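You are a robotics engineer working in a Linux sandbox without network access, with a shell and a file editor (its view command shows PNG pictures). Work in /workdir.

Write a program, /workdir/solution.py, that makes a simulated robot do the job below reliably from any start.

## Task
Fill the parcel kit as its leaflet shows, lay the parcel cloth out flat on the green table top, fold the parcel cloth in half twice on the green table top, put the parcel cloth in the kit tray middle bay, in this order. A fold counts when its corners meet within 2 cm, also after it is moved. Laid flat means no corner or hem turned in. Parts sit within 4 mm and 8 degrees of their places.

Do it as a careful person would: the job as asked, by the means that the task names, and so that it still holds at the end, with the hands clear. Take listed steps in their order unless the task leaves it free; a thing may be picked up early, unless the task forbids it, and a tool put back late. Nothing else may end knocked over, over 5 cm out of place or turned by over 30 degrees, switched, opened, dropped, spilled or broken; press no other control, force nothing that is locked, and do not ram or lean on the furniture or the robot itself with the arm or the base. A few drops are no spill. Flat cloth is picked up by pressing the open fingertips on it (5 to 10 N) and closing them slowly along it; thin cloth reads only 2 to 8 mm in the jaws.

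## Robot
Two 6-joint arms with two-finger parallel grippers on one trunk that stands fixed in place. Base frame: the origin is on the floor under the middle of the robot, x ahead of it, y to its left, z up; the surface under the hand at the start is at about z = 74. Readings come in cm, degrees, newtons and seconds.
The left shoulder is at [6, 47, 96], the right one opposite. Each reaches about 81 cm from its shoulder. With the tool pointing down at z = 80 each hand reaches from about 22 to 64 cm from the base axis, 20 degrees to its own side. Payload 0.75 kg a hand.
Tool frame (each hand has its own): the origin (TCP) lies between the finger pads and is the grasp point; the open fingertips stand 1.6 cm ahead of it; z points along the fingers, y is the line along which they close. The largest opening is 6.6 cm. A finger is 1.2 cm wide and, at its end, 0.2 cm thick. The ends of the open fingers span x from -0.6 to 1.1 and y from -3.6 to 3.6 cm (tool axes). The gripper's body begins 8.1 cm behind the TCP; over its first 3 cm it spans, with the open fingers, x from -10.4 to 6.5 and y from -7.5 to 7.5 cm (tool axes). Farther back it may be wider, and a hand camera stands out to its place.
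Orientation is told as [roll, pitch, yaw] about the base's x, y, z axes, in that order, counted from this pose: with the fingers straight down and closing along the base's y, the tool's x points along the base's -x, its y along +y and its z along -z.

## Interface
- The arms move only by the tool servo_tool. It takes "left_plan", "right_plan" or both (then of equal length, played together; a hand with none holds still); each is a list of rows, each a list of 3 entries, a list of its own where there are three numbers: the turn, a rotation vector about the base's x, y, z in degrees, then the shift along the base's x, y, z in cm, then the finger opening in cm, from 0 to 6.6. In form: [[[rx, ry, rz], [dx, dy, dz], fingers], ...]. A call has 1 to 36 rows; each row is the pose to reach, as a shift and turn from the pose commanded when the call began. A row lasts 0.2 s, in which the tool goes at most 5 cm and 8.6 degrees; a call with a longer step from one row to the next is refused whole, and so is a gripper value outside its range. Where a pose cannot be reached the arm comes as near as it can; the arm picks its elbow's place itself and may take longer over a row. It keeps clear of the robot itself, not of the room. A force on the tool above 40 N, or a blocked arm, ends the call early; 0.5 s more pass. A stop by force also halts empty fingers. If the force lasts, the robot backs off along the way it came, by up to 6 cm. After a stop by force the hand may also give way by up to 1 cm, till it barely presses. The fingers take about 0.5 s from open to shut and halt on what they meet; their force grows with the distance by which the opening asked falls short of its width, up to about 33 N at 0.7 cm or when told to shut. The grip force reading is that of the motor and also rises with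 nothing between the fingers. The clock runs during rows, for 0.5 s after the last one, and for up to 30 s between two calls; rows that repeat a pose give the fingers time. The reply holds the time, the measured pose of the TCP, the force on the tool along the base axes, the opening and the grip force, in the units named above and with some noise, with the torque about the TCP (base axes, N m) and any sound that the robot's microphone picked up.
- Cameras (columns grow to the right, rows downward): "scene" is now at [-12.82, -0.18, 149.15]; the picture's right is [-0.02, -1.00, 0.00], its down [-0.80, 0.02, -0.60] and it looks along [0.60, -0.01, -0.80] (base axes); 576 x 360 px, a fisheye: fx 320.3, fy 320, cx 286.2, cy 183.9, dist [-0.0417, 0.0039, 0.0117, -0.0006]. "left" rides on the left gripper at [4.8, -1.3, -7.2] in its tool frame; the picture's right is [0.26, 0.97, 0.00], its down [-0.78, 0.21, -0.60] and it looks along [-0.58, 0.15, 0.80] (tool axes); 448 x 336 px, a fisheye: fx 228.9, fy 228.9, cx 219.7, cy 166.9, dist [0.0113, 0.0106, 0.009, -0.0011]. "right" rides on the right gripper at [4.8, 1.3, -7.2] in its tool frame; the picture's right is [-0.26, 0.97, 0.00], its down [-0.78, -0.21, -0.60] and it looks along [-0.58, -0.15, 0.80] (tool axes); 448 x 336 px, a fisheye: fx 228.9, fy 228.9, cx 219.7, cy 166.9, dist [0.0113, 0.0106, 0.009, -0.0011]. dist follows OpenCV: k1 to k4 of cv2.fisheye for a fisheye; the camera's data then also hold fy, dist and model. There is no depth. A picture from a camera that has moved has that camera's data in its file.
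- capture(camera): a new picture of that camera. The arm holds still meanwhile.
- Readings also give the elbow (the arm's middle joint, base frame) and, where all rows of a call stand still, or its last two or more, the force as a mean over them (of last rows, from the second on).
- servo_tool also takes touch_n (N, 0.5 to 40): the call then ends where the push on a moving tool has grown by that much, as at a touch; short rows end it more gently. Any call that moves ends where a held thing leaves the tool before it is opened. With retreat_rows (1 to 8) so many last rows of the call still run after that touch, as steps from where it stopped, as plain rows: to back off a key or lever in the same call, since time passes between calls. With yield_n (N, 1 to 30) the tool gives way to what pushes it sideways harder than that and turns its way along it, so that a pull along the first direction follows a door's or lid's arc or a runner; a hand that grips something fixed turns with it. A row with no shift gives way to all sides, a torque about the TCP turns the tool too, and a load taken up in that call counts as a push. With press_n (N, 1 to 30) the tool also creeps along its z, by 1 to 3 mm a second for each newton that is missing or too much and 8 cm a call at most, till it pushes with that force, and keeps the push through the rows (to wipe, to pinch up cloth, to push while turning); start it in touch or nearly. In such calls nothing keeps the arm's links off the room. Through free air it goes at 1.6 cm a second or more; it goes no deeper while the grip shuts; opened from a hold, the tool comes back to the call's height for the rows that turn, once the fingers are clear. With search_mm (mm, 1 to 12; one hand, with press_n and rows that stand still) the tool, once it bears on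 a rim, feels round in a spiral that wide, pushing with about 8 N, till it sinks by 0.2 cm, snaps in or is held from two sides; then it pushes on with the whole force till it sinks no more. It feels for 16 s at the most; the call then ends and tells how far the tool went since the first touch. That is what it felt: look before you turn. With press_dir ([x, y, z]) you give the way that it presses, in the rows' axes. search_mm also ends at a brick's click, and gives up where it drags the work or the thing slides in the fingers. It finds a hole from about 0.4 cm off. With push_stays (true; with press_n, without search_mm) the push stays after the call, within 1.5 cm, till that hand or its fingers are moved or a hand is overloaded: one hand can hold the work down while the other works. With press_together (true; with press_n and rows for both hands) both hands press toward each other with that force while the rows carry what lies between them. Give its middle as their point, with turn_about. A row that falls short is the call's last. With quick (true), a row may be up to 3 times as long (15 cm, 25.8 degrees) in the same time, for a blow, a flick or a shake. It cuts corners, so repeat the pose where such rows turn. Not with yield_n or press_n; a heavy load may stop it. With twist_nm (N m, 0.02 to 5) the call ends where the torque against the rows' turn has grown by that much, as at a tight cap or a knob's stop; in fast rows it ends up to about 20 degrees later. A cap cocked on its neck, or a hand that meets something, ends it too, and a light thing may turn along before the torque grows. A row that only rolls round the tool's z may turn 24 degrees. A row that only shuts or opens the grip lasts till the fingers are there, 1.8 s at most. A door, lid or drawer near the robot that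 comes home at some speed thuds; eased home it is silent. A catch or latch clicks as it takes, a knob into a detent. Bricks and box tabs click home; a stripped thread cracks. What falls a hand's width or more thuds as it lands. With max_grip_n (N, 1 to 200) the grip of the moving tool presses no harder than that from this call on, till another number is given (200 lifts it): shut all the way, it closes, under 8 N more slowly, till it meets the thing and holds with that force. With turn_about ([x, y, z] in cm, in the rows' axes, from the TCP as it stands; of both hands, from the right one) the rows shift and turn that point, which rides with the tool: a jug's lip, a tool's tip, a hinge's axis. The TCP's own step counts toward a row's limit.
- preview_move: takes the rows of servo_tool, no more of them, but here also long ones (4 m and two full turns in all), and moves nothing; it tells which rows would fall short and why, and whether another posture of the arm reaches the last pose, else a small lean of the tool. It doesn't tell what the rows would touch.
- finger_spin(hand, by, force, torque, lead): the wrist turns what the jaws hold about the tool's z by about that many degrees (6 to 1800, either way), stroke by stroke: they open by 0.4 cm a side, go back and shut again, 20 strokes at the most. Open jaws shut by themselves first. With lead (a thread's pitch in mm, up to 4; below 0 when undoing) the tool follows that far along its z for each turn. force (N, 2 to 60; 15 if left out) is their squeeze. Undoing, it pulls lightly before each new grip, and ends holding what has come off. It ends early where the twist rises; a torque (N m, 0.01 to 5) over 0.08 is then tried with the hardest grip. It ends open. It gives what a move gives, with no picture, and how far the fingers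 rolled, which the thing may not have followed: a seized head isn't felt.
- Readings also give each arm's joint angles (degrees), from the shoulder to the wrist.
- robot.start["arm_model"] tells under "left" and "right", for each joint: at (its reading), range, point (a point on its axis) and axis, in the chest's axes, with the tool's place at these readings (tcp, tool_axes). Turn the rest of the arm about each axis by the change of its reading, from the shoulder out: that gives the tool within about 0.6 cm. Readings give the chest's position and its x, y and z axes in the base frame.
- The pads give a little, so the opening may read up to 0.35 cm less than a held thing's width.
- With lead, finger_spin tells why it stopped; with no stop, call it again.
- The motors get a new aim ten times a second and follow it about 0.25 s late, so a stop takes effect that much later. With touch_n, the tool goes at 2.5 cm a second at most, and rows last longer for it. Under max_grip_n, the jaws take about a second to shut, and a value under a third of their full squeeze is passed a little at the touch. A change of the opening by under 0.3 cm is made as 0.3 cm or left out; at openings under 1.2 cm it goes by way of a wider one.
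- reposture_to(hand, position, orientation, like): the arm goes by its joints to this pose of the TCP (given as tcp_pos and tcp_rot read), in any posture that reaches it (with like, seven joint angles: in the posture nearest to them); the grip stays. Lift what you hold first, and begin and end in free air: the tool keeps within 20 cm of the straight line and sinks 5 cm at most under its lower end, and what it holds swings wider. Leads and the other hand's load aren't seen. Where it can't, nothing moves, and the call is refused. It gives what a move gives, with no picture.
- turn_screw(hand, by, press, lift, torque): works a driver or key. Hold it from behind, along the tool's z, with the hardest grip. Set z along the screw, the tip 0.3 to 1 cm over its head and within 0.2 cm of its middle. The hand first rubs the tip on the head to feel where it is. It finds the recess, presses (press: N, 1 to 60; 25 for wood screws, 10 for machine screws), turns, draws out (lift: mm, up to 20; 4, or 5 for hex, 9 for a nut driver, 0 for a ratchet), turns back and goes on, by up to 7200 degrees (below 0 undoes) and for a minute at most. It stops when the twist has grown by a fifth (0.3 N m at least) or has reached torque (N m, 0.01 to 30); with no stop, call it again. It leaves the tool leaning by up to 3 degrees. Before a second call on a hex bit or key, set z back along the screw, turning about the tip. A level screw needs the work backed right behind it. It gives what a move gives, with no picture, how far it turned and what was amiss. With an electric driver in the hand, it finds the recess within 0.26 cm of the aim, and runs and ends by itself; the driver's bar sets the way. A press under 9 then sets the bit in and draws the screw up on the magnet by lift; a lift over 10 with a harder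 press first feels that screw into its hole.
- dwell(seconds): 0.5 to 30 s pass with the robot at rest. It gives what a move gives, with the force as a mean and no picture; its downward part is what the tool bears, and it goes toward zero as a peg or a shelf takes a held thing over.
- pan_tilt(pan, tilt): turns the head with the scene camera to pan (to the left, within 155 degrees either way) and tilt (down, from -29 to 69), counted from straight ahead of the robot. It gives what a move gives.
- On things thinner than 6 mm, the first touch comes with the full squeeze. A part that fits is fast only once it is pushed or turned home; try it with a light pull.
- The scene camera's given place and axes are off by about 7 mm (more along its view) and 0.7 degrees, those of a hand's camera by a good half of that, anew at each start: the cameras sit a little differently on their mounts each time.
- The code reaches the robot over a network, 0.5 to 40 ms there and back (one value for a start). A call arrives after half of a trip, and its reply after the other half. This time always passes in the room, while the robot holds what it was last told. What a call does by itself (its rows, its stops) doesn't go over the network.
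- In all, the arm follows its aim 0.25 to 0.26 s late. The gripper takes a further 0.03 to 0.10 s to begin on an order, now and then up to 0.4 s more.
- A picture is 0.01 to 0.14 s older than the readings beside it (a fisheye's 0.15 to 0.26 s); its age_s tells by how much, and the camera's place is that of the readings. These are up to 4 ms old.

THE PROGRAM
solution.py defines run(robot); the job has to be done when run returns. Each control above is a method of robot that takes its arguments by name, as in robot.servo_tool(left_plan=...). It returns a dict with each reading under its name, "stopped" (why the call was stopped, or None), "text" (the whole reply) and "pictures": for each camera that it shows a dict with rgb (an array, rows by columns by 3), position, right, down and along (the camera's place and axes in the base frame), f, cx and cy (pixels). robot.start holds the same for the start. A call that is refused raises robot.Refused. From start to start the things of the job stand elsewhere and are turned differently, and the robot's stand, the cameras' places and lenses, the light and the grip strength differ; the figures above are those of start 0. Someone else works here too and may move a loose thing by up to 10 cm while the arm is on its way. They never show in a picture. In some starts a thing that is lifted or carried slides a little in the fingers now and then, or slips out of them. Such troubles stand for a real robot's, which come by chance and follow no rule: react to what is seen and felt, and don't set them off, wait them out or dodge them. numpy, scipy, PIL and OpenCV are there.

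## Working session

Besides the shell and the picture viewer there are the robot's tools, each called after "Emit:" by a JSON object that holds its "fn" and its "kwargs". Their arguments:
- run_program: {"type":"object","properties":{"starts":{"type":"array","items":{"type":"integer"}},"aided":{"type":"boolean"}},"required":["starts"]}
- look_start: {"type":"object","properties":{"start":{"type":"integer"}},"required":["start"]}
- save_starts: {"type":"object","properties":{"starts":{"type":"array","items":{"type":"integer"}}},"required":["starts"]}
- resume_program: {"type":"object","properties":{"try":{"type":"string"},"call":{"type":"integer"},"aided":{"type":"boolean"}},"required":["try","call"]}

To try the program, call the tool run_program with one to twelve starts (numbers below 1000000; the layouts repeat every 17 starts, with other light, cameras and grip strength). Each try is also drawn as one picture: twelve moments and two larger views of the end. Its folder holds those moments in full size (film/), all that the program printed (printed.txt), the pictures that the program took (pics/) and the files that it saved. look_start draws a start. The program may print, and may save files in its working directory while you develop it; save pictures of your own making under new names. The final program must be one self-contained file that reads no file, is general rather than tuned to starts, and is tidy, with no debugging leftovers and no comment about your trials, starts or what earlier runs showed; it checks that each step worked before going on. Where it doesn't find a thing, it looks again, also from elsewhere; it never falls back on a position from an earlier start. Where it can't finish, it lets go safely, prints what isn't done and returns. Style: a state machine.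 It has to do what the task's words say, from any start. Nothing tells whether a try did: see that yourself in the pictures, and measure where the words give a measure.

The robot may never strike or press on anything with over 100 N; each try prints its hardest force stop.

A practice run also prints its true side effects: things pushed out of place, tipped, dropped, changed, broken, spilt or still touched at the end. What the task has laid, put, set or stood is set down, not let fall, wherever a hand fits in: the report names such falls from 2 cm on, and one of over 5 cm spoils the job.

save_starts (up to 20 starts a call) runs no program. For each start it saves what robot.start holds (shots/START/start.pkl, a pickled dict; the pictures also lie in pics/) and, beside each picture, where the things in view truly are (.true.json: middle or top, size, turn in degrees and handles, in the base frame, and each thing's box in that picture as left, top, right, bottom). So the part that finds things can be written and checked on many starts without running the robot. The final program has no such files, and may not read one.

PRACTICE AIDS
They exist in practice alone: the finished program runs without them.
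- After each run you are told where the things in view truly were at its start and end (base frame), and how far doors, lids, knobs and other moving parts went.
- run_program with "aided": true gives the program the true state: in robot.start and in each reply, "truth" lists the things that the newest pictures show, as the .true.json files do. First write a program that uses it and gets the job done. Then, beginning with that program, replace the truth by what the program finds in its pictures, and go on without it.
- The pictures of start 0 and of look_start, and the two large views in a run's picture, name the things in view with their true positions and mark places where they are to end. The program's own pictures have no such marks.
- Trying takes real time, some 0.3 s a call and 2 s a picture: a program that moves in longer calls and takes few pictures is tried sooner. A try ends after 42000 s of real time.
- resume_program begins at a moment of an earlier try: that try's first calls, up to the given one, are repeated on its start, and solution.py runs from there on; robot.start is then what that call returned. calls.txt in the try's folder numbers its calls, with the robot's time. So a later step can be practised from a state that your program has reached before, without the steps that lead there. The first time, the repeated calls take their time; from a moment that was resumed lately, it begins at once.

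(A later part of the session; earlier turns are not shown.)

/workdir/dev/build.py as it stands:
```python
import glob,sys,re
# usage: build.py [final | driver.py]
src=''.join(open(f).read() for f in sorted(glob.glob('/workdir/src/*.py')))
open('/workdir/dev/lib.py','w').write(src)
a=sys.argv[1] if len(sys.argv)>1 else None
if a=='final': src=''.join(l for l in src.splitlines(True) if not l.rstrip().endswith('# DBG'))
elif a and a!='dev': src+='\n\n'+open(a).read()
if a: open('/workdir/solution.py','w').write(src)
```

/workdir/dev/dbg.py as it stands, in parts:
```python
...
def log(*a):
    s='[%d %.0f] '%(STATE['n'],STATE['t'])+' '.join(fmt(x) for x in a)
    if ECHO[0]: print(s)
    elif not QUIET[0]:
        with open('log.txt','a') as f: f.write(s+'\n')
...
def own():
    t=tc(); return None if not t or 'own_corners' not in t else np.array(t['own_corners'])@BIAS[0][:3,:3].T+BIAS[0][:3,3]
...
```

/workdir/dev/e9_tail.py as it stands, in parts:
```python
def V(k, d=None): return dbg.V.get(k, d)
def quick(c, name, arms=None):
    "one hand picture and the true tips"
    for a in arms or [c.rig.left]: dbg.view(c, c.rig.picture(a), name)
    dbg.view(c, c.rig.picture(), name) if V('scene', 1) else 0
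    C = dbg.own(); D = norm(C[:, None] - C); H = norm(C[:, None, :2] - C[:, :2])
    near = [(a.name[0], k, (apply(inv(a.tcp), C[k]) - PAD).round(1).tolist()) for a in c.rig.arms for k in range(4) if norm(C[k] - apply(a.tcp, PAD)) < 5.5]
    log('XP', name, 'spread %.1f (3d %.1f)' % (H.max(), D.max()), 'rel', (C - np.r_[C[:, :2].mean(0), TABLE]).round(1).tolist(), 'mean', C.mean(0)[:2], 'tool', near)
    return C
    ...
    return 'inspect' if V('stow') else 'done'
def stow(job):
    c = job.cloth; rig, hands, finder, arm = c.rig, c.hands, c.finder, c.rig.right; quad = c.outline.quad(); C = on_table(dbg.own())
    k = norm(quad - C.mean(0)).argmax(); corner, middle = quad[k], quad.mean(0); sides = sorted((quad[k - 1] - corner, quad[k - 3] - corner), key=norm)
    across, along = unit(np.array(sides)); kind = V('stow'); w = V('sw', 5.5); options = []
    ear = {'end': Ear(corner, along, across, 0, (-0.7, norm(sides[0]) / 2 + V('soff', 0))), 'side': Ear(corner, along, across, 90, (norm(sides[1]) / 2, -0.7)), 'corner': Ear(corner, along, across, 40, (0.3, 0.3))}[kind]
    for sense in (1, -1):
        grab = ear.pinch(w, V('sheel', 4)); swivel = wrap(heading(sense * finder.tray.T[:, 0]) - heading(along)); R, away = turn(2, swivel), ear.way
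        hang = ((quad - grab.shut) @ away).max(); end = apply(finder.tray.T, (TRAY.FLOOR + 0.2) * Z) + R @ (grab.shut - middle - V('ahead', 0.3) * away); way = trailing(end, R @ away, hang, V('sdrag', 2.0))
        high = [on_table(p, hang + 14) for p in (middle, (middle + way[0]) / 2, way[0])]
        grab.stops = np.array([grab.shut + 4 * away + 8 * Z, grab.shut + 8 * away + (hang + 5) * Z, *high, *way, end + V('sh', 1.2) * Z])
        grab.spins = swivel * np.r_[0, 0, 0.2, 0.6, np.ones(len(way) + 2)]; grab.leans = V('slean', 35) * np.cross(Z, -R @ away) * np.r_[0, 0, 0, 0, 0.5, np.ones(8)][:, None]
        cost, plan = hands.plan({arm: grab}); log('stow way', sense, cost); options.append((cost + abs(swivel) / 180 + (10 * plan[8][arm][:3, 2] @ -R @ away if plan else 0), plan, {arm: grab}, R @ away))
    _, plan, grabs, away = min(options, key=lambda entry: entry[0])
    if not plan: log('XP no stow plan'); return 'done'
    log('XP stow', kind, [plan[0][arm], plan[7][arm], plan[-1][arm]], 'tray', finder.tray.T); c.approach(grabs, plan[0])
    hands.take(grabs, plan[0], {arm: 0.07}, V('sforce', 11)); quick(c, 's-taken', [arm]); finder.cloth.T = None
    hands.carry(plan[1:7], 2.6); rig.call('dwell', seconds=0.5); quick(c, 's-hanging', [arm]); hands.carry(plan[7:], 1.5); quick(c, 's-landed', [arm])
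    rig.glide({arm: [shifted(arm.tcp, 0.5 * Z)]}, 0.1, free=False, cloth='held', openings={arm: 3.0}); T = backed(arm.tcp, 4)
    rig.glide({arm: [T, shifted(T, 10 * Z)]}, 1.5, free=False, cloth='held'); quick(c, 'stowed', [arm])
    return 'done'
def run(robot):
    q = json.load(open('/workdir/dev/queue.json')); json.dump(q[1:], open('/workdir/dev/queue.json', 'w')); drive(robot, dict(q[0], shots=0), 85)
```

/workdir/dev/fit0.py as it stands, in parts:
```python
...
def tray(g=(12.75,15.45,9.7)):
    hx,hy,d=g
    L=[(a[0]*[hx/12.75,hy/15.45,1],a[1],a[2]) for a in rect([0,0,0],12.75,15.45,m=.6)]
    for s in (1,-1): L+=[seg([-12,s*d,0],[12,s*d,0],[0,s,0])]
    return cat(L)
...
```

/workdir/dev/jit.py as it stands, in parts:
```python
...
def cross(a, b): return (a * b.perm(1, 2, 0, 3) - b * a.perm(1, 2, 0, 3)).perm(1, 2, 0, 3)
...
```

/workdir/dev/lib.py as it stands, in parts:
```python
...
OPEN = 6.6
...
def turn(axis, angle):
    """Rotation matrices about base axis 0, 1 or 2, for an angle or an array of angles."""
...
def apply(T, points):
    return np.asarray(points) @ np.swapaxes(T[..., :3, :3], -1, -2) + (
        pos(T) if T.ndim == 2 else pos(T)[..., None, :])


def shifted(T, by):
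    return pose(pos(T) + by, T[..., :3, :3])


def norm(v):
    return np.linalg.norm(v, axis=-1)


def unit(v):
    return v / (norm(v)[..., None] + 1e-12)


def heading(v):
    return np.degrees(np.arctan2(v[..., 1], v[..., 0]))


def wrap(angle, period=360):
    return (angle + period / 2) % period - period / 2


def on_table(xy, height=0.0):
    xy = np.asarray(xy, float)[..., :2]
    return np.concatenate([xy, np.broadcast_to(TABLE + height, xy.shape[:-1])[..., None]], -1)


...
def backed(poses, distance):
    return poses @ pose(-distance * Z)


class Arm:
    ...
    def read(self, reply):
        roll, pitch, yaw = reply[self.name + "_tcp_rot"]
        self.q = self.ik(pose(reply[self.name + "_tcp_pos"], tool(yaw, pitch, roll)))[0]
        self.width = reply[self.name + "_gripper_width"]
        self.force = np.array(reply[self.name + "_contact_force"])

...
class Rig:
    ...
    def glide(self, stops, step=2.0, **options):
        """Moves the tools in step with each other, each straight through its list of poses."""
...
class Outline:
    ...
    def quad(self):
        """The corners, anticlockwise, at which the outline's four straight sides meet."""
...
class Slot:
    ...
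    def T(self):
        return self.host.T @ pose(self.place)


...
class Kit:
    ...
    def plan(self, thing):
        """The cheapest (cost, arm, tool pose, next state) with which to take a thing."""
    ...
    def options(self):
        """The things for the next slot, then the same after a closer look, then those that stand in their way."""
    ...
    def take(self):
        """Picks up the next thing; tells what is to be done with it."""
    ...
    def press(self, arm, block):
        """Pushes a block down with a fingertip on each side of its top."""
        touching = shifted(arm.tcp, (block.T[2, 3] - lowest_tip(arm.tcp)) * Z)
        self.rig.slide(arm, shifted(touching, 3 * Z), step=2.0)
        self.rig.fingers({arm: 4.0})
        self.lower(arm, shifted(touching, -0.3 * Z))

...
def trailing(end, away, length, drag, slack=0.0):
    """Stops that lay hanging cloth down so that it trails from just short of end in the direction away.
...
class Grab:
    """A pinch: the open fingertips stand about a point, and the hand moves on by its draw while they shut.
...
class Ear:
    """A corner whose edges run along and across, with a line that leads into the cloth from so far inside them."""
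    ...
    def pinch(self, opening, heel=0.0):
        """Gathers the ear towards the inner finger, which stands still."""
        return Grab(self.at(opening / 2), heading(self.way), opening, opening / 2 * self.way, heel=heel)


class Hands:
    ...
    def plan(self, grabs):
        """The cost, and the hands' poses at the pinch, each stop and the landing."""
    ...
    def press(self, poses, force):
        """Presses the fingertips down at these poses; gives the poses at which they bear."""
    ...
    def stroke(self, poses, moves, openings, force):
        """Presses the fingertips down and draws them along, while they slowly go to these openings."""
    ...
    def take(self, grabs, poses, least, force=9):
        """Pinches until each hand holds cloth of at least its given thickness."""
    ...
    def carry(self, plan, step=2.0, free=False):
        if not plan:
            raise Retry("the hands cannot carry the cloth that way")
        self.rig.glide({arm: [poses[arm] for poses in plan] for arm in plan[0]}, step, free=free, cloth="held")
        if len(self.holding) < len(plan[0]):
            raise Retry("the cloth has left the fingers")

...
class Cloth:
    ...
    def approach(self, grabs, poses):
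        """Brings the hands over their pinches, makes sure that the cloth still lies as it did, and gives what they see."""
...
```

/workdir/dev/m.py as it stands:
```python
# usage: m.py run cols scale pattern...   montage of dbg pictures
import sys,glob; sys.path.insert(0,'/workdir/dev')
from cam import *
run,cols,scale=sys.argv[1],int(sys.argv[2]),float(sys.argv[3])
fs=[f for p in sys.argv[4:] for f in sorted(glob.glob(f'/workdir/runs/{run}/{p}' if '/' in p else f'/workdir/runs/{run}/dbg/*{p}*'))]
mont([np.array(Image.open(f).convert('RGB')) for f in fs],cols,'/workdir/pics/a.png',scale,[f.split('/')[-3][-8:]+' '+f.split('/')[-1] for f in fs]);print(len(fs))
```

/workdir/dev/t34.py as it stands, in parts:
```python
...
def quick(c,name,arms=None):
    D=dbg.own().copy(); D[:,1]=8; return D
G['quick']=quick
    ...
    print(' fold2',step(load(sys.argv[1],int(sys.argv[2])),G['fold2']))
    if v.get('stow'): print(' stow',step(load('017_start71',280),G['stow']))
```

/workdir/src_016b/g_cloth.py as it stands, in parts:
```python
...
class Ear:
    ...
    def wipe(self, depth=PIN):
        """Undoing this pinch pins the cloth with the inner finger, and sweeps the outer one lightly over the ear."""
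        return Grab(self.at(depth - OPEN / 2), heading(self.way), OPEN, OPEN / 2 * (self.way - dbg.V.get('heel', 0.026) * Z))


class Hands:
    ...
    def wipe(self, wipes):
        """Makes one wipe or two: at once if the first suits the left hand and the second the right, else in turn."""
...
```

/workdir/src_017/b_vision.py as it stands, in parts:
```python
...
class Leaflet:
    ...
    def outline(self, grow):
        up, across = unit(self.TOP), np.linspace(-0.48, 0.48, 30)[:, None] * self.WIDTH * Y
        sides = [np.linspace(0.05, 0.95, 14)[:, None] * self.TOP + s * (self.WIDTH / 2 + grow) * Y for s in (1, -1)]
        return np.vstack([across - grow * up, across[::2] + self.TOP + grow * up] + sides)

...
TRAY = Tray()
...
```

```bash
cd /workdir && python3 - <<'E'
p='dev/e9_tail.py'; s=open(p).read()
s=s.replace("(10 * plan[8][arm][:3, 2] @ -R @ away if plan else 0)","3 * (R @ away)[0]")
open(p,'w').write(s)
E
cat dev/xp.py dev/e9_tail.py > dev/e9.py; python3 dev/build.py dev/e9.py
cat > dev/queue.json <<'E'
[{"fold2":"flip","w":4.6,"heel":1.2,"wipe":6.0,"stow":"end"},
 {"fold2":"crease","hands":1,"stow":"corner","slean":25}]
E
python3 dev/t34.py 017_start71 241; echo 017_start71 > dev/resume.txt
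```

```text
== {'fold2': 'flip', 'w': 4.6, 'heel': 1.2, 'wipe': 6.0, 'stow': 'end'}
 fold2 inspect 1cpu 44s ['(fold2 way 5.54 ear 2.30 side -0.81)', '(wipe 0.11)']
 stow done 0cpu 34s ['(stow way 1 2.02)', '(stow way -1 2.23)', '(XP stow end (P(37.00 -1.74 75.79|x -174.2|z -0.007 0.069 -0.998) P(22.66 -47.83 94.32|x -90.9|z -0.397 -0.041 -0.917) P(41.23 -48.02 77.25|x -90.9|z -0.397 -0.041 -0.917)) tray P(33.68 -48.13 77.00|x -0.6|z 0.000 0.000 1.000))']
== {'fold2': 'crease', 'hands': 1, 'stow': 'corner', 'slean': 25}
 fold2 inspect 0cpu 30s ['(crease way 0.50 ((P(35.09 11.12 75.60|x -179.9|z 0.000 0.000 -1.000)) (P(35.22 -3.68 77.05|x 179.8|z -0.054 -0.201 -0.978))))']
 stow done 0cpu 36s ['(stow way 1 1.87)', '(stow way -1 2.80)', '(XP stow corner (P(41.26 -1.23 75.86|x -134.1|z -0.002 0.099 -0.995) P(24.75 -57.03 97.33|x -50.2|z -0.322 -0.268 -0.908) P(41.14 -43.39 77.25|x -50.2|z -0.322 -0.268 -0.908)) tray P(33.68 -48.13 77.00|x -0.6|z 0.000 0.000 1.000))']
```

Emit:
{"fn": "resume_program", "kwargs": {"try": "017_start71", "call": 241, "aided": true}}

```text
start 71: the program ran to its end; ended at 574 s after 55 calls; force stops 0; side effects: pk gum1 on the floor; pk seal on the floor; pk gum0 was dropped, not set down; pk gum1 was dropped, not set down; pk seal was dropped, not set down; picture: runs/018_start71/film.png
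truly, at the start (base frame, cm): black foam block middle [38.5, 30.0, 76.0], turned -82.0 degrees; pink foam block middle [33.2, 17.3, 76.0], turned -87.0 degrees; thread reel middle [36.3, 5.9, 77.1], turned 78.0 degrees; gum bottle middle [35.8, -22.2, 77.9], turned -14.0 degrees; gum bottle middle [25.3, -24.5, 77.9], turned 9.0 degrees; thread reel middle [50.0, 10.5, 77.1], turned -76.0 degrees; candle middle [24.9, 7.0, 78.2], turned -88.0 degrees; wax stick middle [20.5, -5.8, 74.8], turned -104.0 degrees; parcel seal middle [35.0, -13.2, 78.2], turned -97.0 degrees; wax stick middle [29.3, -1.7, 74.8], turned -125.0 degrees; candle middle [34.7, -28.9, 78.2], turned -58.0 degrees; parcel cloth middle [48.1, -9.7, 75.9], its own corners [[36.3, -4.2, 74.1], [50.5, -5.1, 74.1], [65.4, -6.2, 74.1], [46.7, -25.4, 74.1]], 35% lying open; green table top top [47.0, -15.0, 74.0], turned -90.0 degrees; kit tray middle bay top [34.0, -48.0, 74.4], turned -90.0 degrees; kit tray middle [34.0, -48.0, 75.5], turned -90.0 degrees; parcel kit leaflet middle [63.7, 20.5, 87.3], turned -90.0 degrees
truly, at the end (base frame, cm): black foam block middle [24.6, 84.0, 80.6], turned -31.0 degrees; pink foam block middle [17.1, 88.1, 81.4], turned -142.0 degrees; thread reel middle [22.3, 89.4, 80.3], turned -24.0 degrees; gum bottle middle [25.0, -95.4, 75.6], turned -178.0 degrees; thread reel middle [24.4, 84.1, 87.3], turned 27.0 degrees; candle middle [21.7, 75.7, 83.5], turned -111.0 degrees; wax stick middle [25.1, 85.3, 83.4], turned 22.0 degrees; wax stick middle [29.6, 78.2, 79.4], turned 62.0 degrees; candle middle [34.7, -28.9, 78.2], turned -58.0 degrees; parcel cloth middle [33.4, -47.6, 75.2], its own corners [[24.2, -56.0, 75.5], [23.6, -55.2, 75.5], [23.5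, -54.0, 74.5], [22.5, -50.2, 74.6]], 25% lying open; green table top top [47.0, -15.0, 74.0], turned -90.0 degrees; kit tray middle bay top [34.0, -48.0, 74.4], turned -90.0 degrees; kit tray middle [34.0, -48.0, 75.5], turned -90.0 degrees; parcel tag box middle [69.0, -70.0, 76.5], turned -87.0 degrees; folded orange t-shirt middle [30.1, 84.2, 77.5], turned -89.0 degrees; folded orange t-shirt middle [29.7, 83.8, 75.4], turned -91.0 degrees
```

```bash
cd /workdir; cat > dev/xl.sh <<'E'
#!/bin/bash
# the experiment lines of the newest n runs
for d in $(ls -d /workdir/runs/* | tail -${1:-1}); do echo "== $(basename $d)"; grep -E "VARIANT|XP|stopped|lifted|stroked|EXCEP|Error|REAL|shape|RETRY" $d/log.txt | sed -E "s/'shots.*behind': 1, //" | cut -c1-330; done
E
chmod +x dev/xl.sh; dev/xl.sh 1
```

```text
== 018_start71
[241 488] VARIANT {'fold2': 'flip', 'w': 4.6, 'heel': 1.2, 'wipe': 6.0, 'stow': 'end'}
[250 504] stroked (([-0.02 -0.05  0.06] [  4.2 -12.1   2.3] 0.31) ([ 0.22 -0.09  0.01] [-6.4 -8.6  8.1] 1.02))
[251 506] lifted 0 ((left 4.60 0.31) (right 4.60 0.99))
[253 506] XP taken spread 38.3 (3d 38.5) rel ((-0.30 -18.80 2.40) (-0.40 -19.00 3.60) (0.80 19.30 0.20) (-0.20 18.60 0.40)) mean [27.68 12.06] tool ((l 0 (1.30 0.20 -0.80)) (l 1 (0.90 -0.00 -2.00)))
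[256 512] XP aim spread 6.2 (3d 8.9) rel ((-0.40 -2.90 5.70) (-0.40 -2.70 6.80) (0.90 3.20 0.20) (-0.10 2.40 0.40)) mean [27.35  8.34] tool ((l 0 (1.30 0.20 -0.90)) (l 1 (0.90 0.30 -1.90)))
[259 514] XP landed spread 4.2 (3d 5.1) rel ((-0.10 -1.60 1.90) (-0.00 -1.80 3.10) (0.70 2.20 0.10) (-0.50 1.30 0.10)) mean [27.81  9.58] tool ((l 0 (1.30 0.10 -0.80)) (l 1 (0.90 0.20 -1.90)) (l 2 (1.20 3.30 2.20)) (l 3 (2.30 2.40 1.60)))
[263 519] XP folded spread 1.4 (3d 2.4) rel ((-0.10 -0.20 2.40) (-0.10 0.30 1.90) (0.60 0.40 0.20) (-0.50 -0.40 0.20)) mean [27.77 11.28] tool ()
[268 531] stroked (([-0.12  0.09  0.03] [ 3.9 -8.7 -1.7] 6.59))
[271 533] XP wiped spread 1.4 (3d 1.5) rel ((-0.10 0.20 1.40) (-0.10 0.20 1.20) (0.70 0.30 0.10) (-0.40 -0.70 0.20)) mean [27.65 11.73] tool ()
[275 539] shape [15.85 21.14 15.75 20.44] area 1.07 1.09 depths -0.09 0.28 tips (0.35 0.53 0.47 0.80) sure 1.00
[275 539] XP stow end (P(35.45 -3.96 75.79|x -178.9|z -0.001 0.070 -0.998) P(23.66 -47.73 92.25|x -90.9|z -0.397 -0.041 -0.917) P(40.22 -47.90 77.25|x -90.9|z -0.397 -0.041 -0.917)) tray P(33.68 -48.13 77.00|x -0.6|z 0.000 0.000 1.000)
[281 552] stroked (([ 0.33 -0.24 -0.01] [-2.8 -7.4 10.9] 0.39))
[282 554] lifted 0 ((right 5.50 0.36))
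[284 554] XP s-taken spread 1.5 (3d 1.5) rel ((-0.10 0.10 1.30) (-0.10 0.20 1.10) (0.70 0.40 0.10) (-0.40 -0.70 0.20)) mean [27.65 11.33] tool ()
[289 564] XP s-hanging spread 6.3 (3d 7.1) rel ((-1.30 -2.30 3.80) (-1.10 -1.00 2.70) (1.30 -0.20 3.10) (1.20 3.50 0.50)) mean [ 20.19 -53.6 ] tool ()
[292 568] XP s-landed spread 6.0 (3d 6.1) rel ((0.70 -2.20 1.50) (0.10 -1.40 1.50) (0.00 -0.20 0.50) (-0.90 3.70 0.60)) mean [ 23.01 -53.77] tool ()
[296 574] XP stowed spread 6.0 (3d 6.1) rel ((0.70 -2.20 1.50) (0.10 -1.40 1.50) (0.00 -0.20 0.50) (-0.90 3.70 0.60)) mean [ 23.01 -53.77] tool ()
[296 574] REAL MIN 15.32 cpu 4.77
```

```bash
cd /workdir; python3 dev/m.py 018_start71 4 0.8 _taken-left _folded-left _wiped-left top s-taken-right s-hanging s-landed-right stowed
```

```text
10
```

View /workdir/pics/a.png

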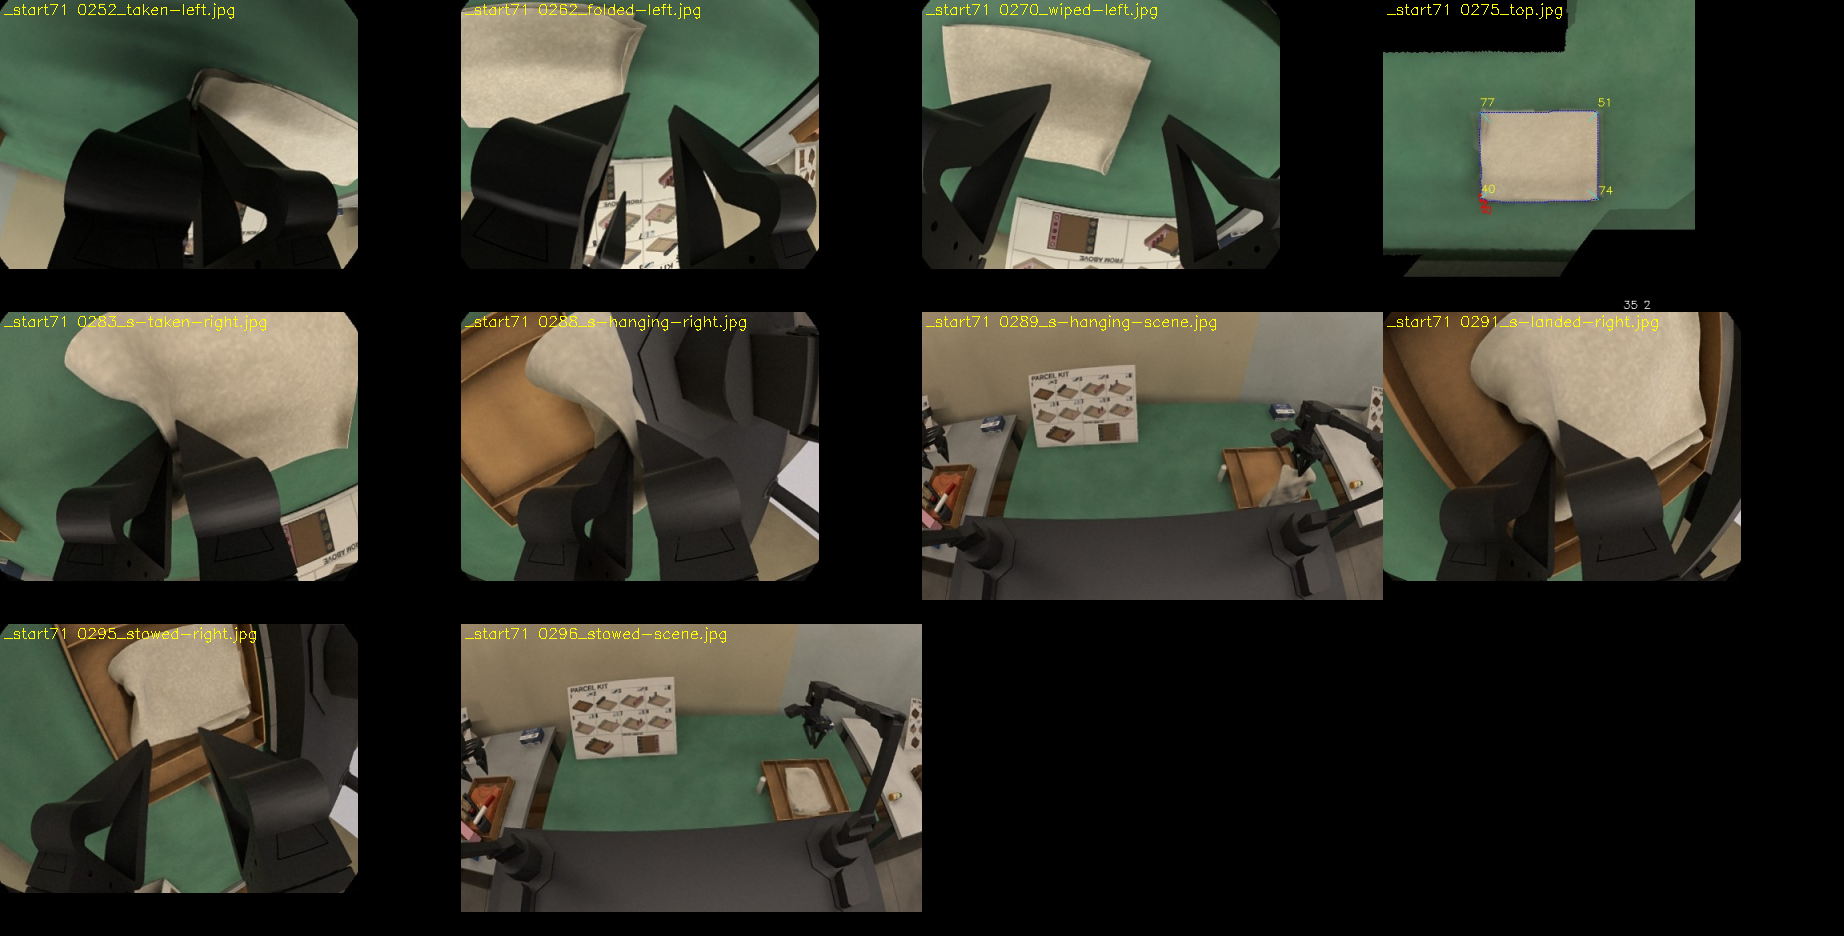

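```bash
cd /workdir && python3 - <<'E'
p='dev/e9_tail.py'; s=open(p).read()
a=s.index('def stow(job)'); b=s.index('def run(robot)')
s=s[:a]+'''def wipe(c, arm, m, u, back, height=0.0, name='wiped'):
    rig, hands = c.rig, c.hands; w = min(OPEN, back + 0.6)
    G = Grab(m - (back - w / 2) * u + height * Z, heading(u), w, -w / 2 * u, heel=V('wheel', 1.0)); cost, plan = hands.plan({arm: G}); log('wipe', cost)
    if not plan: return
    rig.glide({arm: [shifted(plan[0][arm], 4.5 * Z)]}, 1.5, openings={arm: 0.9})
    hands.stroke({arm: shifted(plan[0][arm], 0.4 * Z)}, {arm: (w - 0.9) / 2 * u}, {arm: w}, V('wforce', 5)); rig.glide({arm: [shifted(arm.tcp, 8 * Z)]}, 1.5, free=False, cloth='held'); quick(c, name, [arm])
def stow(job):
    c = job.cloth; rig, hands, finder, arm = c.rig, c.hands, c.finder, c.rig.right; quad = c.outline.quad(); C = on_table(dbg.own())
    k = norm(quad - C.mean(0)).argmin(); corner, middle = quad[k], quad.mean(0); sides = sorted((quad[k - 1] - corner, quad[k - 3] - corner), key=norm)
    across, along = unit(np.array(sides)); angle = V('angle', 38); w = V('sw', 4.8); options = []
    ear = Ear(corner, along, across, angle, V('margins', (-0.1, -0.1))); log('XP tips in ear', (np.stack([(C - ear.start) @ ear.way, (C - ear.start) @ np.cross(Z, ear.way)], 1)).round(1).tolist())
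    for sense in (1, -1):
        grab = ear.pinch(w, V('sheel', 4)); swivel = wrap(heading(sense * finder.tray.T[:, 0]) - heading(along)); R, away = turn(2, swivel), unit(middle - grab.shut)
        twist = wrap(heading(away) - grab.closing); hang = ((quad - grab.shut) @ away).max()
        end = apply(finder.tray.T, (TRAY.FLOOR + 0.2) * Z) + R @ (grab.shut - middle - V('ahead', -0.5) * away); way = trailing(end, R @ away, hang, V('sdrag', 1.0))
        high = [on_table(p, hang + 14) for p in (middle, (middle + way[0]) / 2, way[0])]
        grab.stops = np.array([grab.shut + 4 * away + 8 * Z, grab.shut + 8 * away + (hang + 5) * Z, *high, *way, end + V('sh', 1.3) * Z])
        grab.spins = swivel * np.r_[0, 0, 0.2, 0.6, np.ones(len(way) + 2)] + twist * np.r_[0.4, np.ones(6), 0.9, 0.7, 0.6, 0.3, 0.1, 0]
        grab.leans = V('slean', 30) * np.cross(Z, -R @ ear.way) * np.r_[np.zeros(7), 0.2, 0.5, 0.8, 1, 1, 1][:, None]
        cost, plan = hands.plan({arm: grab}); log('stow way', sense, cost); options.append((cost + abs(swivel) / 180 + 3 * (R @ away)[0], plan, {arm: grab}, R @ ear.way, end))
    _, plan, grabs, way, end = min(options, key=lambda entry: entry[0])
    if not plan: log('XP no stow plan'); return 'done'
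    log('XP stow', [plan[0][arm], plan[7][arm], plan[-1][arm]], 'tray', finder.tray.T); c.approach(grabs, plan[0])
    hands.take(grabs, plan[0], {arm: 0.07}, V('sforce', 11)); quick(c, 's-taken', [arm]); finder.cloth.T = None
    hands.carry(plan[1:6], 2.6); quick(c, 's-hanging', [arm]); hands.carry(plan[6:], 1.6); quick(c, 's-landed', [arm])
    rig.glide({arm: [shifted(arm.tcp, 0.4 * Z - 0.5 * way)]}, 0.15, free=False, cloth='held', openings={arm: 2.4}); T = backed(arm.tcp, 3.5)
    rig.glide({arm: [T, shifted(T, 6 * Z)]}, 1.5, free=False, cloth='held'); C = quick(c, 'stowed', [arm])
    if V('swipe'): wipe(c, arm, on_table(C.mean(0)) + V('sside', 0) * np.cross(Z, way), -way, V('swipe'), TRAY.FLOOR + 3.0 if TRAY.FLOOR < 0 else TRAY.FLOOR, 's-wiped')
    return 'done'
'''+s[b:]
open(p,'w').write(s)
E
grep -n "FLOOR" src/b_vision.py | head -3
cat dev/xp.py dev/e9_tail.py > dev/e9.py; python3 dev/build.py dev/e9.py
cat > dev/queue.json <<'E'
[{"fold2":"flip","w":4.6,"heel":1.2,"y":5,"wipe":6.0,"stow":"tips","swipe":5.5}]
E
sed -i "s/load('017_start71',280)/load('018_start71',275)/; s/D=dbg.own().copy(); D\[:,1\]=8; return D/D=dbg.own().copy(); D[:,1]=8; D[:]=D if name!='stowed' else apply(c.finder.tray.T,(9.9,6.9,-2)); return D/" dev/t34.py; cp runs/017_start71/keep/view0241* runs/018_start71/keep/ 2>/dev/null; python3 dev/t34.py 017_start71 241
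```

```text
272:    FLOOR = -2.6
279:        bay = box_distance(points - (50 + self.FLOOR) * Z, (*self.MIDDLE_BAY, 50))
== {'fold2': 'flip', 'w': 4.6, 'heel': 1.2, 'y': 5, 'wipe': 6.0, 'stow': 'tips', 'swipe': 5.5}
 fold2 inspect 1cpu 44s ['(fold2 way 5.36 ear 2.30 side -0.81)', '(wipe 0.06)']
 stow done 0cpu 34s ['(stow way 1 3.36)', '(stow way -1 2.41)', '(XP stow (P(30.38 8.74 76.00|x -139.5|z 0.256 0.123 -0.959) P(23.18 -56.37 97.51|x 127.0|z 0.147 0.147 -0.978) P(40.49 -43.38 77.42|x 128.1|z -0.255 -0.169 -0.952)) tray P(33.68 -48.13 77.00|x -0.6|z 0.000 0.000 1.000))', '(wipe inf)']
```

```bash
cd /workdir && python3 - <<'E'
p='dev/e9_tail.py'; s=open(p).read()
s=s.replace("TRAY.FLOOR + 3.0 if TRAY.FLOOR < 0 else TRAY.FLOOR","0.85").replace("hands.stroke({arm: shifted(plan[0][arm], 0.4 * Z)}, {arm: (w","hands.stroke({arm: plan[0][arm]}, {arm: (w")
open(p,'w').write(s)
E
cat dev/xp.py dev/e9_tail.py > dev/e9.py; python3 dev/build.py dev/e9.py;python3 dev/t34.py 017_start71 241 | tail -1 | tail -c 60
```

```text
 -48.13 77.00|x -0.6|z 0.000 0.000 1.000))', '(wipe 2.48)']
```

Emit:
{"fn": "resume_program", "kwargs": {"try": "017_start71", "call": 241, "aided": true}}

```text
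start 71: the program ran to its end; ended at 591 s after 63 calls; force stops 0; side effects: pk gum1 on the floor; pk seal on the floor; pk gum0 was dropped, not set down; pk gum1 was dropped, not set down; pk seal was dropped, not set down; picture: runs/019_start71/film.png
truly, at the start (base frame, cm): black foam block middle [38.5, 30.0, 76.0], turned -82.0 degrees; pink foam block middle [33.2, 17.3, 76.0], turned -87.0 degrees; thread reel middle [36.3, 5.9, 77.1], turned 78.0 degrees; gum bottle middle [35.8, -22.2, 77.9], turned -14.0 degrees; gum bottle middle [25.3, -24.5, 77.9], turned 9.0 degrees; thread reel middle [50.0, 10.5, 77.1], turned -76.0 degrees; candle middle [24.9, 7.0, 78.2], turned -88.0 degrees; wax stick middle [20.5, -5.8, 74.8], turned -104.0 degrees; parcel seal middle [35.0, -13.2, 78.2], turned -97.0 degrees; wax stick middle [29.3, -1.7, 74.8], turned -125.0 degrees; candle middle [34.7, -28.9, 78.2], turned -58.0 degrees; parcel cloth middle [48.1, -9.7, 75.9], its own corners [[36.3, -4.2, 74.1], [50.5, -5.1, 74.1], [65.4, -6.2, 74.1], [46.7, -25.4, 74.1]], 35% lying open; green table top top [47.0, -15.0, 74.0], turned -90.0 degrees; kit tray middle bay top [34.0, -48.0, 74.4], turned -90.0 degrees; kit tray middle [34.0, -48.0, 75.5], turned -90.0 degrees; parcel kit leaflet middle [63.7, 20.5, 87.3], turned -90.0 degrees
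truly, at the end (base frame, cm): black foam block middle [24.6, 84.0, 80.6], turned -31.0 degrees; pink foam block middle [17.1, 88.1, 81.4], turned -142.0 degrees; thread reel middle [22.3, 89.4, 80.3], turned -24.0 degrees; gum bottle middle [25.0, -95.4, 75.6], turned -178.0 degrees; thread reel middle [24.4, 84.1, 87.3], turned 27.0 degrees; candle middle [21.7, 75.7, 83.5], turned -111.0 degrees; wax stick middle [25.1, 85.3, 83.4], turned 22.0 degrees; wax stick middle [29.6, 78.2, 79.4], turned 62.0 degrees; candle middle [34.7, -28.9, 78.2], turned -58.0 degrees; parcel cloth middle [35.6, -45.6, 75.0], its own corners [[45.1, -38.5, 77.1], [45.5, -39.0, 76.5], [46.0, -39.8, 74.9], [43.8, -39.8, 74.5]], 25% lying open; green table top top [47.0, -15.0, 74.0], turned -90.0 degrees; kit tray middle bay top [34.0, -48.0, 74.4], turned -90.0 degrees; kit tray middle [34.0, -48.0, 75.5], turned -90.0 degrees; folded orange t-shirt middle [30.1, 84.2, 77.5], turned -89.0 degrees; parcel tag box middle [69.0, -70.0, 76.5], turned -87.0 degrees; folded orange t-shirt middle [29.7, 83.8, 75.4], turned -91.0 degrees
```

```bash
cd /workdir; dev/xl.sh 1; python3 dev/m.py 019_start71 4 0.8 s-taken-right s-hanging s-landed-right stowed-r s-wiped
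```

```text
== 019_start71
[241 488] VARIANT {'fold2': 'flip', 'w': 4.6, 'heel': 1.2, 'y': 5, 'wipe': 6.0, 'stow': 'tips', 'swipe': 5.5}
[250 505] stroked (([ 0.03 -0.2   0.05] [  2.7 -12.7   3.6] 0.29) ([ 0.17 -0.1   0.  ] [-5.8 -9.7  7.5] 0.97))
[251 506] lifted 0 ((left 4.60 0.29) (right 4.60 0.60))
[253 506] XP taken spread 38.2 (3d 38.3) rel ((-0.40 -18.80 1.70) (-0.30 -18.90 3.00) (0.80 19.30 0.20) (-0.20 18.50 0.40)) mean [27.68 12.06] tool ((l 0 (1.60 0.10 -0.70)) (l 1 (1.00 0.00 -1.80)))
[256 512] XP aim spread 5.9 (3d 8.6) rel ((-0.70 -2.70 5.40) (-0.50 -2.40 6.70) (1.10 3.00 0.20) (0.10 2.20 0.40)) mean [27.49  5.06] tool ((l 0 (1.60 0.10 -0.60)) (l 1 (1.00 0.10 -1.80)))
[259 514] XP landed spread 4.1 (3d 4.5) rel ((-0.40 -1.90 1.40) (-0.20 -1.60 2.70) (0.80 2.10 0.30) (-0.20 1.30 0.10)) mean [28.   6.5] tool ((l 0 (1.60 0.00 -0.60)) (l 1 (1.00 -0.00 -1.80)) (l 2 (0.60 4.20 -0.40)) (l 3 (1.60 3.50 -0.20)))
[263 519] XP folded spread 2.1 (3d 2.9) rel ((-0.40 -0.80 2.30) (-0.30 0.30 1.70) (1.00 0.70 0.20) (-0.30 -0.10 0.20)) mean [28.02  8.08] tool ()
[268 531] stroked (([-0.05 -0.29 -0.  ] [ 3.5 -8.4  0.7] 6.59))
[271 534] XP wiped spread 1.6 (3d 2.0) rel ((-0.40 -0.10 1.30) (-0.40 0.10 1.10) (1.00 0.60 0.10) (-0.20 -0.50 0.20)) mean [27.97  8.45] tool ()
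[276 539] shape [16.13 21.   15.19 21.25] area 1.08 1.10 depths -0.57 0.25 tips (0.52 0.68 1.31 0.65) sure 1.00
[276 539] XP tips in ear ((0.60 -0.30) (0.50 -0.20) (1.00 1.20) (1.10 -0.40))
[276 539] XP stow (P(30.85 5.76 76.00|x -140.1|z 0.257 0.120 -0.959) P(23.05 -55.90 97.95|x 125.1|z 0.000 0.000 -1.000) P(41.06 -43.23 77.28|x 127.1|z -0.401 -0.303 -0.864)) tray P(33.68 -48.13 77.00|x -0.6|z 0.000 0.000 1.000)
[283 556] stroked (([-0.47  0.15 -0.02] [ 1.9 10.2  3.8] 0.43))
[284 557] lifted 0 ((right 4.80 0.42))
[286 557] XP s-taken spread 1.5 (3d 3.2) rel ((-0.60 -0.40 5.80) (0.50 0.50 4.80) (0.70 0.40 2.90) (-0.60 -0.50 3.10)) mean [30.1   6.11] tool ((r 0 (0.20 0.10 -3.60)) (r 1 (-0.80 0.30 -2.30)) (r 2 (-0.40 0.20 -0.40)) (r 3 (1.00 0.20 -1.10)))
[290 566] XP s-hanging spread 1.4 (3d 3.4) rel ((-0.70 0.20 39.20) (0.30 -0.50 38.10) (0.60 -0.40 36.10) (-0.20 0.70 36.60)) mean [ 21.33 -56.61] tool ((r 0 (0.70 0.10 -3.60)) (r 1 (-0.30 0.20 -2.30)) (r 2 (-0.30 0.20 -0.30)) (r 3 (1.00 0.20 -0.90)))
[293 573] XP s-landed spread 2.1 (3d 3.5) rel ((0.60 0.90 4.90) (0.60 -0.40 3.80) (-0.40 -0.90 2.10) (-0.80 0.40 2.50)) mean [ 41.12 -42.75] tool ((r 0 (0.60 0.30 -3.70)) (r 1 (-0.50 0.20 -2.40)) (r 2 (-0.30 0.10 -0.30)) (r 3 (1.00 0.20 -0.90)))
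[297 578] XP stowed spread 2.0 (3d 3.1) rel ((-0.30 0.90 3.60) (0.30 0.50 2.80) (0.80 -0.80 1.60) (-0.90 -0.50 0.90)) mean [ 42.56 -41.19] tool ()
[301 589] stroked (([-0.1  -0.25 -0.13] [-6.5 -2.8  7.1] 6.06))
[304 591] XP s-wiped spread 2.2 (3d 3.2) rel ((0.00 0.80 3.10) (0.40 0.30 2.50) (0.90 -0.50 0.90) (-1.30 -0.50 0.50)) mean [ 44.8  -39.41] tool ()
[304 591] REAL MIN 16.98 cpu 4.21
7
```

View /workdir/pics/a.png

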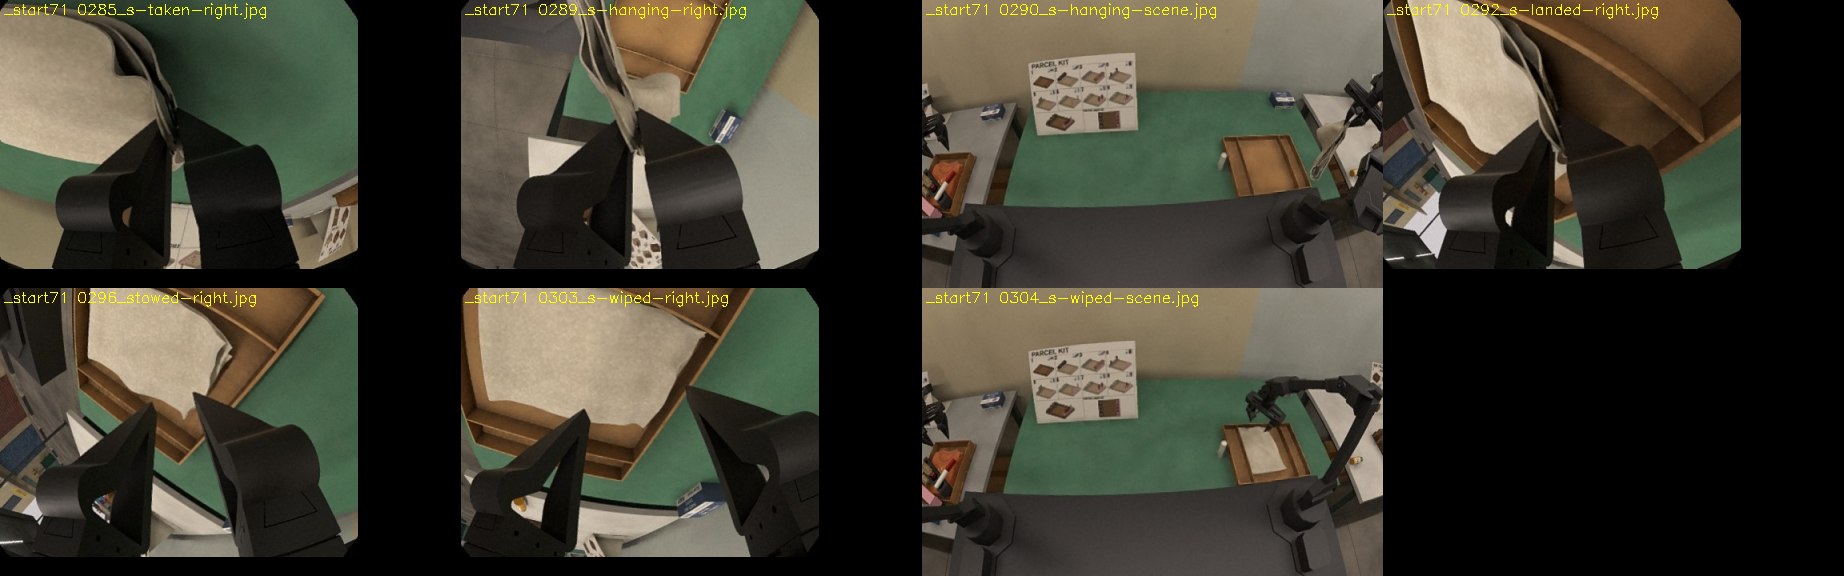

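```bash
cd /workdir; python3 - <<'E'
p='dev/e9_tail.py'; s=open(p).read()
s=s.replace('def run(robot)','''def pat(c, arm, point, closing, name='patted'):
    rig, hands = c.rig, c.hands; cost, plan = hands.plan({arm: Grab(point, closing, 0.9, slack=45)}); log('pat way', cost)
    if not plan: return
    rig.glide({arm: [shifted(plan[0][arm], 4.5 * Z)]}, 1.5, openings={arm: 0.9}); hands.press(plan[0], V('pforce', 6))
    rig.glide({arm: [shifted(arm.tcp, 8 * Z)]}, 1.5, free=False, cloth='held'); quick(c, name, [arm])
def stow_across(job):
    c = job.cloth; rig, hands, finder, arm = c.rig, c.hands, c.finder, c.rig.right; quad = c.outline.quad(); C = on_table(dbg.own())
    k = norm(quad - C.mean(0)).argmin(); corner, middle = quad[k], quad.mean(0); sides = sorted((quad[k - 1] - corner, quad[k - 3] - corner), key=norm)
    across, along = unit(np.array(sides)); w = V('sw', 6.4); options = []; way = unit(along + across); point = corner + V('d', 3.8) * way
    log('XP tips from pinch', (np.stack([(C - point) @ way, (C - point) @ np.cross(Z, way)], 1)).round(1).tolist())
    for sense in (1, -1):
        grab = Grab(point, heading(way) + 90, w); swivel = wrap(heading(sense * finder.tray.T[:, 0]) - heading(along)); R, away = turn(2, swivel), unit(middle - point)
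        hang = ((quad - point) @ away).max()
        end = apply(finder.tray.T, (TRAY.FLOOR + 0.2) * Z) + R @ (point - middle - V('ahead', -0.8) * away); path = trailing(end, R @ away, hang, V('sdrag', 1.0))
        high = [on_table(p, hang + 13) for p in (middle, (middle + path[0]) / 2, path[0])]
        grab.stops = np.array([point + 4 * away + 8 * Z, point + 8 * away + (hang + 5) * Z, *high, *path, end + V('sh', 0.5) * Z])
        grab.spins = swivel * np.r_[0, 0, 0.2, 0.6, np.ones(len(path) + 2)]
        grab.leans = V('slean', 0) * np.cross(Z, -R @ way) * np.r_[np.zeros(7), 0.2, 0.5, 0.8, 1, 1, 1][:, None]
        cost, plan = hands.plan({arm: grab}); log('stow way', sense, cost); options.append((cost + abs(swivel) / 180 + 3 * (R @ away)[0], plan, {arm: grab}, R @ way, end))
    _, plan, grabs, way, end = min(options, key=lambda entry: entry[0])
    if not plan: log('XP no stow plan'); return 'done'
    log('XP stow', [plan[0][arm], plan[7][arm], plan[-1][arm]], 'tray', finder.tray.T); c.approach(grabs, plan[0])
    hands.take(grabs, plan[0], {arm: 0.07}, V('sforce', 9)); quick(c, 's-taken', [arm]); finder.cloth.T = None
    hands.carry(plan[1:6], 2.6); quick(c, 's-hanging', [arm]); hands.carry(plan[6:], 1.6); quick(c, 's-landed', [arm])
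    rig.glide({arm: [shifted(arm.tcp, 0.1 * Z)]}, 0.03, free=False, cloth='held', openings={arm: V('sopen', 4.0)}); T = backed(arm.tcp, 3.5)
    rig.glide({arm: [T, shifted(T, 6 * Z)]}, 1.5, free=False, cloth='held'); C = quick(c, 'stowed', [arm])
    if V('pat'): pat(c, arm, on_table(C.mean(0), 0.85) + V('pat') * way, heading(way))
    return 'done'
stow_tips = stow
def stow(job): return {'tips': stow_tips, 'across': stow_across}[V('stow')](job)
def run(robot)''')
open(p,'w').write(s)
E
cat dev/xp.py dev/e9_tail.py > dev/e9.py; python3 dev/build.py dev/e9.py
cat > dev/queue.json <<'E'
[{"fold2":"flip","w":4.6,"heel":1.2,"y":3,"extra":1.2,"wipe":5.0,"stow":"across","pat":1.8}]
E
cp runs/017_start71/keep/view0241* runs/019_start71/keep/; sed -i "s/load('018_start71',275)/load('019_start71',276)/" dev/t34.py;  python3 dev/t34.py 017_start71 241
```

```text
== {'fold2': 'flip', 'w': 4.6, 'heel': 1.2, 'y': 3, 'extra': 1.2, 'wipe': 5.0, 'stow': 'across', 'pat': 1.8}
 fold2 inspect 1cpu 44s ['(fold2 way 5.78 ear 2.30 side -0.81)', '(wipe 0.06)']
 stow done 1cpu 50s ['(stow way 1 2.47)', '(stow way -1 2.59)', '(XP stow (P(30.17 6.37 75.67|x 135.6|z -0.099 0.097 -0.990) P(22.31 -55.78 98.75|x 43.5|z -0.054 0.201 -0.978) P(40.84 -43.65 76.70|x 44.0|z 0.000 0.000 -1.000)) tray P(33.68 -48.13 77.00|x -0.6|z 0.000 0.000 1.000))', '(pat way 2.54)']
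```

Emit:
{"fn": "resume_program", "kwargs": {"try": "017_start71", "call": 241, "aided": true}}

```text
start 71: the program ran to its end; ended at 603 s after 62 calls; force stops 0; side effects: pk gum1 on the floor; pk seal on the floor; pk gum0 was dropped, not set down; pk gum1 was dropped, not set down; pk seal was dropped, not set down; picture: runs/020_start71/film.png
truly, at the start (base frame, cm): black foam block middle [38.5, 30.0, 76.0], turned -82.0 degrees; pink foam block middle [33.2, 17.3, 76.0], turned -87.0 degrees; thread reel middle [36.3, 5.9, 77.1], turned 78.0 degrees; gum bottle middle [35.8, -22.2, 77.9], turned -14.0 degrees; gum bottle middle [25.3, -24.5, 77.9], turned 9.0 degrees; thread reel middle [50.0, 10.5, 77.1], turned -76.0 degrees; candle middle [24.9, 7.0, 78.2], turned -88.0 degrees; wax stick middle [20.5, -5.8, 74.8], turned -104.0 degrees; parcel seal middle [35.0, -13.2, 78.2], turned -97.0 degrees; wax stick middle [29.3, -1.7, 74.8], turned -125.0 degrees; candle middle [34.7, -28.9, 78.2], turned -58.0 degrees; parcel cloth middle [48.1, -9.7, 75.9], its own corners [[36.3, -4.2, 74.1], [50.5, -5.1, 74.1], [65.4, -6.2, 74.1], [46.7, -25.4, 74.1]], 35% lying open; green table top top [47.0, -15.0, 74.0], turned -90.0 degrees; kit tray middle bay top [34.0, -48.0, 74.4], turned -90.0 degrees; kit tray middle [34.0, -48.0, 75.5], turned -90.0 degrees; parcel kit leaflet middle [63.7, 20.5, 87.3], turned -90.0 degrees
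truly, at the end (base frame, cm): black foam block middle [24.6, 84.0, 80.6], turned -31.0 degrees; pink foam block middle [17.1, 88.1, 81.4], turned -142.0 degrees; thread reel middle [22.3, 89.4, 80.3], turned -24.0 degrees; gum bottle middle [25.0, -95.4, 75.6], turned -178.0 degrees; thread reel middle [24.4, 84.1, 87.3], turned 27.0 degrees; candle middle [21.7, 75.7, 83.5], turned -111.0 degrees; wax stick middle [25.1, 85.3, 83.4], turned 22.0 degrees; wax stick middle [29.6, 78.2, 79.4], turned 62.0 degrees; candle middle [34.7, -28.9, 78.2], turned -58.0 degrees; parcel cloth middle [33.2, -50.4, 76.0], its own corners [[44.7, -41.0, 74.5], [44.9, -42.1, 74.5], [43.7, -42.2, 74.5], [31.0, -48.5, 74.5]], 22% lying open; green table top top [47.0, -15.0, 74.0], turned -90.0 degrees; kit tray middle bay top [34.0, -48.0, 74.4], turned -90.0 degrees; kit tray middle [34.0, -48.0, 75.5], turned -90.0 degrees; parcel tag box middle [69.0, -70.0, 76.5], turned -87.0 degrees; folded orange t-shirt middle [30.1, 84.2, 77.5], turned -89.0 degrees; folded orange t-shirt middle [29.7, 83.8, 75.4], turned -91.0 degrees
```

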